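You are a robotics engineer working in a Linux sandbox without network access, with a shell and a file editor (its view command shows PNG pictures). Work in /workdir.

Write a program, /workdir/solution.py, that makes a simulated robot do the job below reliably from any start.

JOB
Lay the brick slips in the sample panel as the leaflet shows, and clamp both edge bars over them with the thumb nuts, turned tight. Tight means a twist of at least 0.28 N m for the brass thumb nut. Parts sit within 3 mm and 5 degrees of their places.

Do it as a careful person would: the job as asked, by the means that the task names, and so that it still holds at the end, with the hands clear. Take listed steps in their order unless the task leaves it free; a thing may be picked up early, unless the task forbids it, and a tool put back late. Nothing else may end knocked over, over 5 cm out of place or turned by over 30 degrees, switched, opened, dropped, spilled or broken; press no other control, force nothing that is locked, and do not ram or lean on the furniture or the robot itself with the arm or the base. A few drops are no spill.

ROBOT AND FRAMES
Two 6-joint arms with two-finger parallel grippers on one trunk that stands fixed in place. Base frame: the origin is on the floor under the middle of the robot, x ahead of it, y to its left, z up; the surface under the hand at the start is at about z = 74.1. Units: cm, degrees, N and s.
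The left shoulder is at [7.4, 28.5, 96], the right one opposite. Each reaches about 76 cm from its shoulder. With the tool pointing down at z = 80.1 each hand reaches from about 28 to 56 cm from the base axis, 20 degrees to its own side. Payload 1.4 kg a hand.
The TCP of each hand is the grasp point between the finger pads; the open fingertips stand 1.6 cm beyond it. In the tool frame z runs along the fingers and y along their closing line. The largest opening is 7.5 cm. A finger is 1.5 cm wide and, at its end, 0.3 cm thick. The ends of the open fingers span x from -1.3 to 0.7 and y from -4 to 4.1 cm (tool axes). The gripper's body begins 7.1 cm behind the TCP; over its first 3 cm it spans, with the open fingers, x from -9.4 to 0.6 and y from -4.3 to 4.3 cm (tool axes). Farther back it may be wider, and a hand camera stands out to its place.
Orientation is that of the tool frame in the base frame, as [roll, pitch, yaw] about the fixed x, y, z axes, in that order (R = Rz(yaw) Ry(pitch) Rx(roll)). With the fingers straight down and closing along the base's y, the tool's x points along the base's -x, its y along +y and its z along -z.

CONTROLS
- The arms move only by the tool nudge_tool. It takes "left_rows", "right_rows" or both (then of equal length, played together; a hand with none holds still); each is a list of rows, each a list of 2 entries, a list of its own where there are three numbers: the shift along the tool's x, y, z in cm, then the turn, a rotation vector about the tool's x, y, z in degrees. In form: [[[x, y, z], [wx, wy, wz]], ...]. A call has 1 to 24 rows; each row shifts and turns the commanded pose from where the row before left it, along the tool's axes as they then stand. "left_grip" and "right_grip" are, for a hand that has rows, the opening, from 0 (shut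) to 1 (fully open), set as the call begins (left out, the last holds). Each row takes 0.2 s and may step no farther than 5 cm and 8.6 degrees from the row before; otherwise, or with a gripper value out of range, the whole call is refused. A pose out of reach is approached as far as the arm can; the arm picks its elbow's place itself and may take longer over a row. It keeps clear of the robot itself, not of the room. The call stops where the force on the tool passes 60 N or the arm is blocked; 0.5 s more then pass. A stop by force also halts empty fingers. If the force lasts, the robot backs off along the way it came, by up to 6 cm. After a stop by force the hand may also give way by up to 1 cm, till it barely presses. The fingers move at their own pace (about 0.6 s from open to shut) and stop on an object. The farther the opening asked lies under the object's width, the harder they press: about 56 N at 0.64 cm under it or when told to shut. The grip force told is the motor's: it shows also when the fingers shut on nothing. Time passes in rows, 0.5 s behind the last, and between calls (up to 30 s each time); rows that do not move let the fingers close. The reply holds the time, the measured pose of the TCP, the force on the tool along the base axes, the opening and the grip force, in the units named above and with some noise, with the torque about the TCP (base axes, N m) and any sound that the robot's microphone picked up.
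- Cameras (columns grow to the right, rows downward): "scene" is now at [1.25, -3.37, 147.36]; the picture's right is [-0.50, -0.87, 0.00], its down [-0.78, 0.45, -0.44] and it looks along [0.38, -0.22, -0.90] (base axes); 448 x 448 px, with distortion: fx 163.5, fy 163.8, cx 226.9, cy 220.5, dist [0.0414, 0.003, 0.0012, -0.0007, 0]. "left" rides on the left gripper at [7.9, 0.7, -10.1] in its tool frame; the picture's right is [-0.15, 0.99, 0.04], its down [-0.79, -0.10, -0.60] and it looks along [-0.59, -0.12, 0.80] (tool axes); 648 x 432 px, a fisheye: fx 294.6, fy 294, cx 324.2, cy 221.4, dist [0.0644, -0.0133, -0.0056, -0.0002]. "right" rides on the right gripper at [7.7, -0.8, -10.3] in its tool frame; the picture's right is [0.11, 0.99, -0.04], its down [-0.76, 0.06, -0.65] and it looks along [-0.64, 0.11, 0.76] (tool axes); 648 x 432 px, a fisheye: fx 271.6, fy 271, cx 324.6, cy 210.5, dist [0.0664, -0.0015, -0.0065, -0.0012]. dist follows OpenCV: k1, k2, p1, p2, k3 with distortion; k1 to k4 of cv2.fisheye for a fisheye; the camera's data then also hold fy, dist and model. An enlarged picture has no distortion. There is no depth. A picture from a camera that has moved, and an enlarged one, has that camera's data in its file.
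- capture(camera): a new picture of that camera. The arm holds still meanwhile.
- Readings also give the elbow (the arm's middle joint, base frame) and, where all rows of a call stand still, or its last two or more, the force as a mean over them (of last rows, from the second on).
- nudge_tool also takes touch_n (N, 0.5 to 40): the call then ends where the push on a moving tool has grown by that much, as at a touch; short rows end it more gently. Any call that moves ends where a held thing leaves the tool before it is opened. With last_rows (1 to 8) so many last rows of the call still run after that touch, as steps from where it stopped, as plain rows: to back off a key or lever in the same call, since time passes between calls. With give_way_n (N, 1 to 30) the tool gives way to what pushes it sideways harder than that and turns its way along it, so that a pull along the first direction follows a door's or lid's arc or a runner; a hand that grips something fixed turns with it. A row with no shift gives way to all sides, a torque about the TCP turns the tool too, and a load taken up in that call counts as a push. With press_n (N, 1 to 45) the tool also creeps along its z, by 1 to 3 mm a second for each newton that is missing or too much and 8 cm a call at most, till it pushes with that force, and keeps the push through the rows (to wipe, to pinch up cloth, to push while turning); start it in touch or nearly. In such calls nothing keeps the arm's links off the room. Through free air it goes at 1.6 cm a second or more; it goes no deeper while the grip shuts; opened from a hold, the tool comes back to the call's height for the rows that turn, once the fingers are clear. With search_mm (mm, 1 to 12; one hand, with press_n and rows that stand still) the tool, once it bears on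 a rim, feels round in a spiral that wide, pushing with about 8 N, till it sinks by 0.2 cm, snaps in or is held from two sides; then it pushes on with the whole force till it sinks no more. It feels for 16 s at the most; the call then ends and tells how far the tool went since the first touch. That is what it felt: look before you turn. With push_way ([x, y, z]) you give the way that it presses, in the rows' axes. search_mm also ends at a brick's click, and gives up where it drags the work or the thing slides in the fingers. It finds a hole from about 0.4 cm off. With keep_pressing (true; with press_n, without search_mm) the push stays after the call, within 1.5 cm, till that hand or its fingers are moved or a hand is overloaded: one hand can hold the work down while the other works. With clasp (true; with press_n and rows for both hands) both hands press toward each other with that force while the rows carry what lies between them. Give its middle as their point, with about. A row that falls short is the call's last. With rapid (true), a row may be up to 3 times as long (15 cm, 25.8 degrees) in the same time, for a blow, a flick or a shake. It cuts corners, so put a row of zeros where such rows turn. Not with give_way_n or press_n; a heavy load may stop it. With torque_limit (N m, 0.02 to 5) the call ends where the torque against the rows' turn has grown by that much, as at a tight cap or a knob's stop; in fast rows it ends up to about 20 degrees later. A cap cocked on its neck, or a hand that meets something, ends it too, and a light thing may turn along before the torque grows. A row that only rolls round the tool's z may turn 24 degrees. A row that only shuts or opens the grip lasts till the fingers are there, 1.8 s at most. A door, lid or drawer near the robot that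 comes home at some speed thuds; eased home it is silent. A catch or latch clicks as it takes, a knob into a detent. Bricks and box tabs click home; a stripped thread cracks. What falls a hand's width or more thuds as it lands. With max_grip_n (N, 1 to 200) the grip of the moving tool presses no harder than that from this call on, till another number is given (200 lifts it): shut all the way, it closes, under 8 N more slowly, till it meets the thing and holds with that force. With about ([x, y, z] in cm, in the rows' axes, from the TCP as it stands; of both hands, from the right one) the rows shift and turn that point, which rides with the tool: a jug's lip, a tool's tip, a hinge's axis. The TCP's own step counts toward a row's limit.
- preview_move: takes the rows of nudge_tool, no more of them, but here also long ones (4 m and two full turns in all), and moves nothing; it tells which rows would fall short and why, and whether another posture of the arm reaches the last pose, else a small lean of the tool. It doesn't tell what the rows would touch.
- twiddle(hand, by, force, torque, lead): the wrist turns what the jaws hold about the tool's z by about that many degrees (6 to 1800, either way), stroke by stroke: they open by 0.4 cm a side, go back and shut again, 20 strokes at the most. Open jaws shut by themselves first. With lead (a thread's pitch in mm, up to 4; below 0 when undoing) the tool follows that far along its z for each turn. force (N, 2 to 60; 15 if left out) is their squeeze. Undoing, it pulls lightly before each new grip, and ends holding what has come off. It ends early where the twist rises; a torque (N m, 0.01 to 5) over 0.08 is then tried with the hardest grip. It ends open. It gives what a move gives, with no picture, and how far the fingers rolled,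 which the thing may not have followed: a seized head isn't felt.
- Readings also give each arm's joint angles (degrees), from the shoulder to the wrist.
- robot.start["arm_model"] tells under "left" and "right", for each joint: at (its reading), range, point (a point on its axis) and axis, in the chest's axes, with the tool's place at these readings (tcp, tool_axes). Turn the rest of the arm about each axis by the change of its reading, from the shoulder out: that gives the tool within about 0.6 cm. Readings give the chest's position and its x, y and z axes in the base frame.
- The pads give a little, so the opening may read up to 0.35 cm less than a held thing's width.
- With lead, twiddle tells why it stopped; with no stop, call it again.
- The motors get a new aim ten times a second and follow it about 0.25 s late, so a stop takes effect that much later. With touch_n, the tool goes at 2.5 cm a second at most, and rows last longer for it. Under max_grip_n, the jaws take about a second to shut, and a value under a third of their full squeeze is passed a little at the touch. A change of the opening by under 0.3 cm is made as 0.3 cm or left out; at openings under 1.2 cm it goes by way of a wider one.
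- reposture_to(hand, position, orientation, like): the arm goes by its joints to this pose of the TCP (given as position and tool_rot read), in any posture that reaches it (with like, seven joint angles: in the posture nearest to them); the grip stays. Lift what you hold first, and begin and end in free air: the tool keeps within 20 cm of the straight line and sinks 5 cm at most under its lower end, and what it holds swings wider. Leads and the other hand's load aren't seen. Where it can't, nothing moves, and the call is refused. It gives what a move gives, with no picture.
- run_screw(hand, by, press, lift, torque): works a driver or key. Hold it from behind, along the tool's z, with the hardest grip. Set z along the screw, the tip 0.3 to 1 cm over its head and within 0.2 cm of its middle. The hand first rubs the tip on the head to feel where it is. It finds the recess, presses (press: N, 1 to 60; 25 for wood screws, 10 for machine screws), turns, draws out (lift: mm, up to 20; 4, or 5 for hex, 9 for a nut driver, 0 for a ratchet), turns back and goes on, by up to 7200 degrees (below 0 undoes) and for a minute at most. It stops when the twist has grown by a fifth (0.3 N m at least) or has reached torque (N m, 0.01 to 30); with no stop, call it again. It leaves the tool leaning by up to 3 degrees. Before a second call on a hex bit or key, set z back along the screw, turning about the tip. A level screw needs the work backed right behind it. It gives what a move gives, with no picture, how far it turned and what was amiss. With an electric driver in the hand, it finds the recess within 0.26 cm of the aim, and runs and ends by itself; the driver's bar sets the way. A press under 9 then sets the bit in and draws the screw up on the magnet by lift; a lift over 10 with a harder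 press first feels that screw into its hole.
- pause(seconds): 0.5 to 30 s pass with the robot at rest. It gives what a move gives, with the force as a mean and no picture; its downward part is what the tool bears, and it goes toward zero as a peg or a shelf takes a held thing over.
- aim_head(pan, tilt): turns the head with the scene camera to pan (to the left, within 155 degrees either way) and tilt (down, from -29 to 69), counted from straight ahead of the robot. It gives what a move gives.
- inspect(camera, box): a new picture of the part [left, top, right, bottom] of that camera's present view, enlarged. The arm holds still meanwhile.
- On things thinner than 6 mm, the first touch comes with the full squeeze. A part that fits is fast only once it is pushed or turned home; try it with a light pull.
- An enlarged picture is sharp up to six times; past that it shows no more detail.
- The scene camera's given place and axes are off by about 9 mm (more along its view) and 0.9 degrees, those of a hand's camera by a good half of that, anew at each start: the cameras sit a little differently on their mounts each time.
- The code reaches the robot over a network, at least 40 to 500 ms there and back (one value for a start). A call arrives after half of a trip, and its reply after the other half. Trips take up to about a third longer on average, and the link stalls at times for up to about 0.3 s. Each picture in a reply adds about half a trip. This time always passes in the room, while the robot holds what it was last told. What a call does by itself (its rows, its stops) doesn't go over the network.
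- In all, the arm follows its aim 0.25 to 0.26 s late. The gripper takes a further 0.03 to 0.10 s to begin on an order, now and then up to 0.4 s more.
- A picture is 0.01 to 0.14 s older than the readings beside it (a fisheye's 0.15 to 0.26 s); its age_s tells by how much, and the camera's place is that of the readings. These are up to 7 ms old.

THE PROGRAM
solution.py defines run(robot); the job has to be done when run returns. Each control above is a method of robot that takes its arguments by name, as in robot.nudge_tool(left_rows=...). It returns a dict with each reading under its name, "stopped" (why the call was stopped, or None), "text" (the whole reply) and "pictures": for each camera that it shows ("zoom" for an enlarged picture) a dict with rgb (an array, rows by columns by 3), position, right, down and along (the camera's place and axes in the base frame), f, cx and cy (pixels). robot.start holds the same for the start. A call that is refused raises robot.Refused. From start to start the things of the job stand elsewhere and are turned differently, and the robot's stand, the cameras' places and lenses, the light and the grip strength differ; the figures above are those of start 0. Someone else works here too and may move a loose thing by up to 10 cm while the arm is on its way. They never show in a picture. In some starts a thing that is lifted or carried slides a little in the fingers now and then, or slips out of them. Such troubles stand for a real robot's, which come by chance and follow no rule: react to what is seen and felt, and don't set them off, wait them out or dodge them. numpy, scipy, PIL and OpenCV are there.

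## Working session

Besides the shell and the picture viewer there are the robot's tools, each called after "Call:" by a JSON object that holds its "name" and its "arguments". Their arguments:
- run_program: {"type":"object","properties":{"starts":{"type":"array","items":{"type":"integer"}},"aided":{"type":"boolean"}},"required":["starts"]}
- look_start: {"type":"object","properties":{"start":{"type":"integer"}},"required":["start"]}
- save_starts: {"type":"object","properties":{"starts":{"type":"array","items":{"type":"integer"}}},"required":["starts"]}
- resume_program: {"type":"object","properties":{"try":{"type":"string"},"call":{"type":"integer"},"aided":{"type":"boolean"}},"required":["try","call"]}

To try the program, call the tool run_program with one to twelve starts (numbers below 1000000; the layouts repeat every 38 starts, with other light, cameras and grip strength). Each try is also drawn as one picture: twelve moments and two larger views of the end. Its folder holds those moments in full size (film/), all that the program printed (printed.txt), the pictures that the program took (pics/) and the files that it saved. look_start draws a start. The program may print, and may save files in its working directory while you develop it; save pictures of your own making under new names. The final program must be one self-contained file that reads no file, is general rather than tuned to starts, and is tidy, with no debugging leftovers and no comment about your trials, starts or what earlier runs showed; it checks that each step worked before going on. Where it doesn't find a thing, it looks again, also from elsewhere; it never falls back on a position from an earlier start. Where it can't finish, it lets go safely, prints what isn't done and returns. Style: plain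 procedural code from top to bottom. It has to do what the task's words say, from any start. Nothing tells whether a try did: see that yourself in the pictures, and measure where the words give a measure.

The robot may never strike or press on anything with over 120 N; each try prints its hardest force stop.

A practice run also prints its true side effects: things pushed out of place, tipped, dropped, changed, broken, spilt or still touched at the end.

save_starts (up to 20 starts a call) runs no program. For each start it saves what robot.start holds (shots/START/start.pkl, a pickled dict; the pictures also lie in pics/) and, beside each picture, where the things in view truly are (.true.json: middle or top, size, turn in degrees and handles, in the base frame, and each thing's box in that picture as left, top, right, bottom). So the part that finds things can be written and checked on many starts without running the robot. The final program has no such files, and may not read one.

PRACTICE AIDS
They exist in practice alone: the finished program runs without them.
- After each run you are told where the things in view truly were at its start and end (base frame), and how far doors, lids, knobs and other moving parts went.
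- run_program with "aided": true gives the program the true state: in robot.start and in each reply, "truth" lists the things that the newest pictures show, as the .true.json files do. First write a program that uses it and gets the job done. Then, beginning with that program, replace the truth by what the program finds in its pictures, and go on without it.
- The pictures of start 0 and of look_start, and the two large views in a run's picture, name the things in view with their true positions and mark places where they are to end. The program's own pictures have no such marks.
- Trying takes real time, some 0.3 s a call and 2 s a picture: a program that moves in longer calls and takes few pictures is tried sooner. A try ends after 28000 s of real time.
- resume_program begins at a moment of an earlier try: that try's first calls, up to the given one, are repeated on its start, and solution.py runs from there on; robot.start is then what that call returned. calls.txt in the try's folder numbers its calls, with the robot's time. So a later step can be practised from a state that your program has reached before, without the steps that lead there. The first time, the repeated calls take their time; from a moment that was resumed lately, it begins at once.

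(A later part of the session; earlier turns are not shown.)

```bash
cd /workdir && wc -l src/*.py && cat src/a_geom.py src/b_vision.py
```

```text
  209 src/a_geom.py
  265 src/b_vision.py
  224 src/c_survey.py
  305 src/d_plan.py
  173 src/e_arm.py
  343 src/f_skills.py
  220 src/g_main.py
 1739 total
"""Lays the brick slips in the sample panel and clamps the edge bars with the thumb nuts.

The head camera finds the panel and the parts. Each arm is then calibrated on the panel with its
own camera, which also guides every grip and every placing and checks the result.
Units are cm and degrees; a pose is a 4 x 4 matrix. A part's own frame lies in the middle of its
underside, with x along its length.
"""
from contextlib import suppress

import cv2
import numpy as np
from scipy.optimize import least_squares
from scipy.spatial.transform import Rotation

# The kit at scale 1. Its true scale is measured.
SIZE = {"yellow slip": (19.4, 5.7, 1.5), "red slip": (19.4, 5.7, 1.5), "half slip": (9.2, 5.7, 1.5),
        "edge bar": (20.0, 3.8, 1.0), "thumb nut": (2.6, 2.6, 1.5),
        "panel": (45.2, 20.8, 1.86), "rail": (2.32, 20.8, 2.6)}
RAIL_X, STUD_X, POCKET_RIM, POCKET_PLAY = 21.46, 21.2, 1.6, 0.14
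# The leaflet's steps in their order: part, place on the panel, turn.
SEATS = ([("yellow slip", (x, 0, 1.1), 0) for x in (-10.2, 10.2)]
         + [("red slip", (0, y, 1.1), 0) for y in (-6.7, 6.7)]
         + [("half slip", (x, y, 1.1), 0) for x in (-15.3, 15.3) for y in (-6.7, 6.7)]
         + [("edge bar", (x, 0, 2.6), 90) for x in (-STUD_X, STUD_X)]
         + [("thumb nut", (x, 0, 3.6), 0) for x in (-STUD_X, STUD_X)])
KINDS = list(dict.fromkeys(kind for kind, _, _ in SEATS))

# The robot.
ROUGH_TABLE_HEIGHT = 74.1  # only a first guess: the head camera measures it
SIDE = {"left": 1, "right": -1}
JOINT_RANGE = np.array([[-148, 173], [-37, 118], [2, 175], [-88, 88], [2, 178], [-118, 118]])
WRIST_TO_TCP = np.array([4.4, 0, 16.63])
FINGERTIP = np.array([0, 0, 1.6])
FULL_OPENING = 7.5
BASE_PLAY = 0.14
PAD_GIVE = 0.04
JOINT_DRAG = np.array([0.18, 0.52, 0.1, 0.23, 0.21, 0.33])
JOINT_GIVE = np.degrees(1 / np.array([80, 80, 80, 10, 10, 10]))  # degrees for each N m
DOWN = np.diag([-1.0, 1.0, -1.0, 1.0])

# What is known of the room and of each arm; run() fills both.
world = {}
arms = {}


class Trouble(Exception):
    """A step did not work."""


# ---------------------------------------------------------------- geometry

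def pose(place=(0, 0, 0), turn=(0, 0, 0)):
    """Poses from places and rotation vectors."""
    place, turn = np.broadcast_arrays(np.asarray(place, float), np.asarray(turn, float))
    T = np.zeros(place.shape[:-1] + (4, 4))
    T[..., :3, :3] = Rotation.from_rotvec(np.radians(turn.reshape(-1, 3))).as_matrix().reshape(place.shape + (3,))
    T[..., :3, 3] = place
    T[..., 3, 3] = 1
    return T


def xyz(x=0, y=0, z=0):
    return np.stack(np.broadcast_arrays(x, y, z), -1).astype(float)


def inv(T):
    return np.linalg.inv(T)


def length(v):
    return np.linalg.norm(v, axis=-1)


def apply(T, points):
    """Points carried by one pose, or by each of many."""
    return np.asarray(points, float) @ np.swapaxes(T[..., :3, :3], -1, -2) + (T[..., None, :3, 3] if T.ndim > 2 else T[:3, 3])


def turn_of(T):
    return Rotation.from_matrix(T[..., :3, :3].reshape(-1, 3, 3)).as_rotvec(degrees=True).reshape(T.shape[:-2] + (3,))


def slant(T):
    return np.degrees(np.arccos(np.minimum(np.abs(T[..., 2, 2]), 1)))


def gap(A, B):
    """The shift and the turn that lead from A to B, along the outer axes."""
    return np.concatenate([B[..., :3, 3] - A[..., :3, 3], turn_of(B @ inv(A))], -1)


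def is_within(miss, across, height, turn):
    return length(miss[:2]) < across and abs(miss[2]) < height and length(miss[3:]) < turn


def stepped(T, step):
    """T after a shift and a turn as gap() gives them."""
    return pose(T[..., :3, 3] + step[..., :3], step[..., 3:]) @ pose(-T[..., :3, 3]) @ T


def raised(T, by):
    return pose(xyz(z=by)) @ T


def size_of(kind):
    return np.array(SIZE[kind]) * world["scale"]


def corners(kind, margin=0.0):
    """The corners of a part's box: four below, then four on top."""
    x, y, z = size_of(kind) * [0.5, 0.5, 1] + [margin, margin, 0]
    return np.array([(a * x, b * y, c * z) for c in (0, 1) for a, b in ((-1, -1), (1, -1), (1, 1), (-1, 1))])


def seat_pose(seat):
    """A seat in the panel's frame."""
    _, place, turn = SEATS[seat]
    return pose(np.array(place) * world["scale"], (0, 0, turn))


def open_seats(kind):
    return [seat for seat in range(len(SEATS)) if SEATS[seat][0] == kind and seat not in world["seated"]]


def loose_parts(kind):
    return [part for part in world["parts"] if part["kind"] == kind]


def is_missing(kind):
    return len(loose_parts(kind)) < len(open_seats(kind))


def forget(part):
    world["parts"] = [other for other in world["parts"] if other is not part]


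def table_height():
    return world["table height"]


# ---------------------------------------------------------------- the arm's kinematics

def shoulder(hand):
    return np.array([6.0, 30.0 * SIDE[hand], 96.0])


def link_poses(hand, joints):
    """The poses of the six joints and, last, of the tool."""
    side = SIDE[hand]
    links = ((shoulder(hand), (0, 0, -side)), ((2, 0, 0), (0, 1, 0)), ((0, 0, 26.4), (0, 1, 0)),
             ((-6, 0, 24.5), (0, 1, 0)), ((0, 0, 7.4), (-side, 0, 0)), ((0, 0, 0), (0, 0, -side)))
    angles = joints - [0, 0, 0, 0, 90, 0]
    chain = [np.eye(4)]
    for i, (offset, axis) in enumerate(links):
        chain.append(chain[-1] @ pose(offset, angles[..., i, None] * axis))
    return chain[1:] + [chain[-1] @ pose(WRIST_TO_TCP)]


def joints_for(hand, T):
    """Joint angles for tool poses, and how much stretch the arm has to spare there."""
    side, R = SIDE[hand], T[..., :3, :3]
    wrist = T[..., :3, 3] - R @ WRIST_TO_TCP - shoulder(hand)
    swing = np.arctan2(wrist[..., 1], wrist[..., 0])
    cos, sin = np.cos(swing), np.sin(swing)
    across = R[..., 1, :] * cos[..., None] - R[..., 0, :] * sin[..., None]
    pitch = np.arctan2(R[..., 0, 2] * cos + R[..., 1, 2] * sin, R[..., 2, 2]) % (2 * np.pi)
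    out, up = length(wrist[..., :2]) - 2 - 7.4 * np.sin(pitch), wrist[..., 2] - 7.4 * np.cos(pitch)
    span, upper, fore = np.hypot(out, up), 26.4, np.hypot(24.5, 6)
    bend = np.arccos(np.clip((span ** 2 - upper ** 2 - fore ** 2) / (2 * upper * fore), -1, 1))
    lean = np.arctan2(out, up) - np.arctan2(fore * np.sin(bend), upper + fore * np.cos(bend))
    elbow = bend + np.arctan2(6, 24.5)
    angles = [-side * swing, lean, elbow, pitch - lean - elbow,
              np.pi / 2 + side * np.arcsin(np.clip(across[..., 2], -1, 1)),
              -side * np.arctan2(across[..., 0], across[..., 1])]
    return np.degrees(np.stack(angles, -1)), upper + fore - span


# An arm's errors: six joint zeros, the sag of three joints, the place and tilt of its foot, and
# the place and tilt of its hand. This is how large each may be.
ERROR_SPREAD = np.array([2, 1.3, 1.3, 2.5, 2.5, 2.5, 0.6, 0.6, 1, 2, 2, 2, 0.6, 0.8, 0.4, 0.3, 0.4, 0.6, 0.6])


def joint_errors(errors, joints):
    upper, fore, wrist = np.moveaxis(np.radians(np.cumsum(joints[..., 1:4], -1)), -1, 0)
    levers = np.stack([26.4 * np.sin(upper), 24.5 * np.sin(fore) - 6 * np.cos(fore), 12 * np.sin(wrist)], -1)
    total = errors[:6] + np.zeros_like(joints)
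    total[..., 1:4] += errors[6:9] * np.cumsum(levers[..., ::-1], -1)[..., ::-1] / 30
    return total


def end_errors(hand, errors):
    foot = pose(shoulder(hand) + errors[9:12], xyz(*errors[12:14])) @ pose(-shoulder(hand))
    return foot, pose(errors[14:17], xyz(*errors[17:19]))


def true_pose(hand, errors, joints):
    """Where the fingers are when the joints read so."""
    foot, tool = end_errors(hand, errors)
    return foot @ link_poses(hand, joints + joint_errors(errors, joints))[-1] @ tool


def readings_for(hand, T):
    """What the joints have to read for the fingers to be at T, and the stretch to spare."""
    errors = arms[hand]["errors"]
    foot, tool = end_errors(hand, errors)
    joints, spare = joints_for(hand, inv(foot) @ T @ inv(tool))
    return joints - joint_errors(errors, joints - joint_errors(errors, joints)), spare


# ---------------------------------------------------------------- pictures

# How the picture is expected to change across an edge, outward, in the channels of channels().
ANY, DARKER, SHADED, LIGHTER, COLDER = (0, 0, 0), (-1, 0, 0), (-1, 0.5, 0), (1, 0, 0), (0, -1, -0.5)


def channels(rgb):
    """Log brightness, red against blue, and red against green."""
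    log = np.log(cv2.GaussianBlur(rgb.astype(np.float32), (0, 0), 0.7) + 30)
    return np.dstack([log @ np.float32([0.3, 0.55, 0.15]), log[..., 0] - log[..., 2], 1.5 * (log[..., 0] - log[..., 1])])


def prepared(picture):
    """A picture with its camera's stated pose, its channels and a mask of the usable pixels."""
    camera = pose(picture["position"])
    camera[:3, :3] = Rotation.from_matrix(np.transpose([picture["right"], picture["down"], picture["along"]])).as_matrix()
    return dict(picture, camera=camera, channels=channels(picture["rgb"]), usable=np.ones(picture["rgb"].shape[:2], np.uint8))


def project(picture, points):
    """The pixels at which points of the room are seen."""
    x, y, z = np.moveaxis(apply(inv(picture["camera"]), points), -1, 0)
    if picture.get("model") == "fisheye":
        radius = np.hypot(x, y) + 1e-9
        angle = np.minimum(np.arctan2(radius, z), 1.45)
        gain = angle * np.polyval([*picture["dist"][3::-1], 1], angle ** 2) / radius
    else:
        gain = 1 / np.maximum(z, 1e-3)
    return np.stack([picture["cx"] + picture["f"] * gain * x, picture["cy"] + picture.get("fy", picture["f"]) * gain * y], -1)


def sample(image, pixels):
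    """An image's values at a two-dimensional array of pixels; zero outside."""
    return cv2.remap(image, pixels.astype(np.float32), None, cv2.INTER_LINEAR)


def blot(picture, points, margin):
    """Takes what a convex body hides out of the usable pixels."""
    hull = cv2.convexHull(np.int32(np.round(np.clip(project(picture, points), -3000, 3000))))
    cv2.fillConvexPoly(picture["usable"], hull, 0)
    cv2.polylines(picture["usable"], [hull], True, 0, 2 * margin + 1)


# ---------------------------------------------------------------- edge models
# A model is an array with a row for each edge point: its place, the edge's direction, the outward
# direction, the change expected across it, and the group (0 or 1) that it is scored in.

def line(start, end, outward, change, group, spacing=0.6):
    start, end = np.array(start, float), np.array(end, float)
    count = max(1, round(length(end - start) / spacing))
    share = (np.arange(count)[:, None] + 0.5) / count
    rest = np.r_[(end - start) / length(end - start), outward, change, group]
    return np.c_[start + share * (end - start), np.tile(rest, (count, 1))]


def circle(middle, radius, outward, change, group, count):
    angle = np.arange(count) * 2 * np.pi / count
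    spoke = xyz(np.cos(angle), np.sin(angle))
    return np.c_[middle + radius * spoke, xyz(-np.sin(angle), np.cos(angle)), outward * spoke,
                 np.tile(np.r_[change, group], (count, 1))]


def box_edges(kind, eye, outline=ANY, with_foot=False):
    """The top edges of a box. A side that faces the eye shows in shade, and may show its foot."""
    box, rows = corners(kind), []
    for i in range(4):
        start, end, spacing = box[4 + i], box[4 + (i + 1) % 4], 0.35 if i % 2 else 0.6
        outward = np.cross(end - start, (0, 0, 1)) / length(end - start)
        facing = (eye - start) @ outward / abs(eye[2] - start[2])
        rows.append(line(start, end, outward, SHADED if facing > 0.07 else outline, i % 2, spacing))
        if with_foot and facing > 0.18:
            along, rounding = (end - start) / length(end - start), 0.035 * (xyz(z=1) - outward)
            rows += [line(box[i] + rounding, box[(i + 1) % 4] + rounding, outward, ANY, i % 2, 2 * spacing),
                     line(box[i], start, -along, ANY, 1 - i % 2, 0.15 / min(facing, 0.7)),
                     line(box[(i + 1) % 4], end, along, ANY, 1 - i % 2, 0.15 / min(facing, 0.7))]
    return np.vstack(rows)


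def nut_edges(eye):
    """The outline of a nut's knurled head, and its hole."""
    radius, _, height = size_of("thumb nut") * [0.5, 0.5, 1]
    toward = xyz(*eye[:2]) / length(eye[:2])
    top, foot = circle((0, 0, height), 0.93 * radius, 1, ANY, 0, 28), circle((0, 0, 0.4 * height), 0.95 * radius, 1, ANY, 0, 20)
    rows = [top[top[:, 6:9] @ toward < 0], foot[foot[:, 6:9] @ toward > 0], circle((0, 0, height), 0.3 * radius, -1, DARKER, 1, 14)]
    for way in (-1, 1):
        out = way * np.cross(toward, (0, 0, 1))
        rows.append(line(0.97 * radius * out + (0, 0, 0.4 * height), 0.97 * radius * out + (0, 0, 0.9 * height), out, ANY, 0, 0.3))
    return np.vstack(rows)


def part_edges(kind, eye, loose):
    if kind == "thumb nut":
        return nut_edges(eye)
    rows, scale = [box_edges(kind, eye, ANY, loose)], world["scale"]
    if kind == "edge bar":
        rows += [circle(xyz(x, 0, 0.95) * scale, radius * scale, -1, ANY, 1, 10)
                 for x, radius in ((-7, 0.39), (0, 0.49), (7, 0.39))]
    return np.vstack(rows)


def carried(edges, T):
    turned = [edges[:, i:i + 3] @ T[:3, :3].T for i in (3, 6)]
    return np.c_[apply(T, edges[:, :3]), turned[0], turned[1], edges[:, 9:]]


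def in_sight(points, eye, low, high):
    """Which points a box between two corners does not hide from the eye."""
    low, high = (np.array([low, high])[:, None] - eye) / (points - eye + 1e-9)
    enter, leave = np.minimum(low, high).max(1), np.maximum(low, high).min(1)
    return (enter > leave) | (enter > 1) | (leave < 0)


def unhidden(edges, eye, solids):
    """The edge points that none of the solids, given as (kind, pose), hides from the eye."""
    for kind, T in solids:
        box = corners(kind, 0.12)
        edges = edges[in_sight(apply(inv(T), edges[:, :3]), apply(inv(T), eye), box[0], box[6] + (0, 0, 0.1))]
    return edges


def panel_solids():
    """The rails and the parts that are in place, in the panel's frame."""
    rails = [("rail", pose((way * RAIL_X * world["scale"], 0, 0))) for way in (-1, 1)]
    return rails + [(SEATS[seat][0], T) for seat, T in world["seated"].items()]


def panel_edges(eye):
    """The edges of the panel as far as it is built."""
    scale, rows = world["scale"], []
    for seat, (kind, place, _) in enumerate(SEATS[:8]):
        rim = corners(kind, POCKET_PLAY * scale)[:4] + xyz(*place[:2], POCKET_RIM) * scale
        for i in range(4):
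            start, end = rim[i], rim[(i + 1) % 4]
            inward = np.cross((0, 0, 1), end - start) / length(end - start)
            if seat not in world["seated"] and (eye - start) @ inward > -0.8 * (eye[2] - start[2]):
                rows.append(line(start, end, inward, DARKER, i % 2, 0.7 if i % 2 else 1.2))
    border = box_edges("panel", eye)
    rows.append(border[border[:, 12] == 0][::2])
    solids = panel_solids()
    rows = [unhidden(np.vstack(rows), eye, solids)]
    for i, (kind, T) in enumerate(solids):
        if kind != "thumb nut":
            edges = carried(box_edges(kind, apply(inv(T), eye), COLDER if kind == "rail" else ANY), T)
            edges[:, 12] = np.abs(edges[:, 4]) > 0.7
            rows.append(unhidden(edges[::2] if kind == "rail" else edges, eye, solids[:i] + solids[i + 1:]))
    return np.vstack(rows)


def finger_edges(_eye):
    """The outline of the open fingers, in the tool's frame."""
    outer = [(0.7, 3.95, 0.98), (0.7, 4.11, 0.04), (0.7, 4.3, -1), (0.7, 4.6, -2.05), (0.7, 5.03, -3.09), (0.7, 5.48, -4.14)]
    inner = [(-0.88, 3.75, 0.8), (-1.9, 3.75, -0.4), (-2.51, 3.75, -1.4), (-3.08, 3.75, -2.4), (-3.82, 3.75, -3.4)]
    tip = [(0.33, 4.0, 1.62), (0.33, 4.08, 1.62)]
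    rows = []
    for mirror in ((1, -1, 1), (1, 1, 1)):
        for points, outward, spacing in ((outer, (0, 1, 0), 0.3), (inner, (0, -1, 0), 0.4), (tip, (0, 0, 1), 0.02)):
            points = np.multiply(points, mirror)
            rows += [line(a, b, np.multiply(outward, mirror), LIGHTER, mirror[1] > 0, spacing) for a, b in zip(points, points[1:])]
    return np.vstack(rows)


# ---------------------------------------------------------------- fitting a model to a picture

def edge_pixels(picture, T, edges, pivot):
    """Each edge point's pixel, its outward normal there, and how far along that normal it goes
    for each cm and degree that the model moves about the pivot."""
    pixels = project(picture, apply(T, edges[:, :3]))
    rate = np.stack([(project(picture, apply(T, edges[:, :3] + 1e-3 * axis)) - pixels) / 1e-3 for axis in np.eye(3)], -1)
    along = np.einsum("nij,nj->ni", rate, edges[:, 3:6])
    normal = along[:, ::-1] * [1, -1] / (length(along)[:, None] + 1e-9)
    normal *= np.sign(np.einsum("ni,nij,nj->n", normal, rate, edges[:, 6:9]))[:, None]
    shift = np.einsum("ni,nij->nj", normal, rate)
    return pixels, normal, np.c_[shift, np.radians(np.cross(edges[:, :3] - pivot, shift))]


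def edges_near(picture, pixels, normal, change, reach, tint):
    """Offsets and strengths of the strongest image edges along each normal, and where the
    search line is in view."""
    steps = np.arange(-reach - 2, reach + 3)
    track = pixels[:, None] + steps[:, None] * normal[:, None]
    beside = normal[:, None, ::-1] * [1.5, -1.5]
    profile = sum(sample(picture["channels"], track + i * beside) for i in (-1, 0, 1))
    slope = (profile[:, 2:] - profile[:, :-2]) / 6
    agreement = (slope * change[:, None]).sum(2)
    size = np.where(change[:, :1] != 0, np.maximum(agreement, 0), length(slope) * np.where(agreement >= 0, 1, 0.2))
    usable = (sample(picture["usable"], track - beside) & sample(picture["usable"], track + beside)) > 0
    usable = usable[:, :-4] & usable[:, 4:]
    before, here, after = size[:, :-2], size[:, 1:-1], size[:, 2:]
    peak = (here > before) & (here >= after) & usable
    strength = peak * here ** 2 / (here ** 2 + 0.012 ** 2) * (0.6 + 0.4 * here / (here + 0.05))
    if tint is not None:
        strength *= 0.1 + 0.9 / (1 + (length(profile[:, :-4, 1:] / 3 - tint) / 0.2) ** 6)
    offset = np.where(peak, steps[2:-2] + 0.5 * (before - after) / np.minimum(before - 2 * here + after, -1e-9), 1e3)
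    best = np.argsort(-strength, 1)[:, :6]
    return np.take_along_axis(offset, best, 1), np.take_along_axis(strength, best, 1), usable


def search_step(rate, offset, strength, so_far, width):
    """A narrowing random search for the move that lays the most model points on image edges."""
    random = np.random.default_rng(0)
    moves, step, spread = np.zeros((1, 6)), 1.2 * width, length(rate)
    grid = np.arange(-64, 65, dtype=np.float32)
    while step * np.median(spread) > 1:
        moves = np.r_[moves, moves[random.integers(len(moves), size=1000)] + step * random.normal(size=(1000, 6))]
        slack = np.maximum(0.6 * step * spread, 2.4)[:, None, None]
        worth = (strength[:, None] * np.maximum(0, 1 - np.abs(grid[:, None] - offset[:, None]) / slack)).max(2)
        cell = np.clip(moves @ rate.T + 64.5, 0, 128).astype(int) + len(grid) * np.arange(len(rate))
        score = worth.ravel()[cell].mean(1) - 0.002 * ((moves + so_far) ** 2).sum(1)
        moves, step = moves[np.argsort(-score)[:30]], 0.55 * step
    return moves[0]


def fit(picture, guess, model, spread, pivot=(0, 0, 0), tint=None):
    """Lays an edge model on a picture. model(eye) gives its edges, and spread how far the guess
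    may be off along and about its own axes; tint is the colour to be found inside the edges. Gives
    the pose and a score from 0 to 1: the share of the edges in view that were found, in the worse
    of the two groups."""
    pivot, spread = np.array(pivot, float), np.array(spread, float)
    move, T, eye = np.zeros(6), guess, picture["camera"][:3, 3]
    for width, slacks in ((1, (4, 3)), (0.3, (3, 2, 1.5)), (0.08, (2, 1.5)), (0, (1.5, 1, 1)), (0, (1, 1))):
        edges = model(apply(inv(T), eye))
        edges = edges[in_sight(apply(T, edges[:, :3]), eye, *TRUNK_PLATE)]
        if len(edges) < 8:
            return guess, 0.0
        pixels, normal, rate = edge_pixels(picture, T, edges, pivot)
        rate = rate * spread
        reach = int(4 + width * min(56, 3 * np.percentile(length(rate), 90)))
        offset, strength, usable = edges_near(picture, pixels, normal, edges[:, 9:12], reach, tint)
        keep = usable.any(1)
        if keep.sum() < 8:
            return guess, 0.0
        rate, offset, strength = rate[keep], offset[keep], strength[keep]
        step, rows = search_step(rate, offset, strength, move, width), np.arange(len(rate))
        for slack in slacks:
            miss = offset - (rate @ step)[:, None]
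            nearest = (strength * np.exp(-0.5 * (miss / (slack + 0.5)) ** 2)).argmax(1)
            miss = miss[rows, nearest]
            weight = strength[rows, nearest] * np.exp(-0.5 * (miss / slack) ** 2)
            step = step + np.linalg.solve(rate.T @ (rate * weight[:, None]) + np.eye(6), rate.T @ (weight * miss) - move - step)
        move = move + step
        T = guess @ pose(pivot + (move * spread)[:3], (move * spread)[3:]) @ pose(-pivot)
    in_view, group = usable[keep, reach], edges[keep, 12]
    return T, min(weight[in_view & (group == i)].sum() / max((in_view & (group == i)).sum(), 6) for i in (0, 1))


def top_pixels(picture, kind, T):
    face = corners(kind)[6] * xyz(*np.meshgrid(np.linspace(-0.9, 0.9, 15), np.linspace(-0.8, 0.8, 7)), 1)
    return project(picture, apply(T, face))


def top_colour(picture, kind, T):
    """The median of the channels over a part's top."""
    pixels = top_pixels(picture, kind, T)
    seen = sample(picture["channels"], pixels)[sample(picture["usable"], pixels) > 0]
    return np.median(seen, 0) if len(seen) else np.zeros(3)


def fit_part(picture, kind, guess, spread, pivot=None, loose=True):
    tint = top_colour(picture, kind, guess)[1:]
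    if kind == "thumb nut":
        tint, spread = None, np.minimum(spread, (9, 9, 9, 0.5, 0.5, 0))
    pivot = xyz(z=size_of(kind)[2]) if pivot is None else pivot
    return fit(picture, guess, lambda eye: part_edges(kind, eye, loose), spread, pivot, tint)
```

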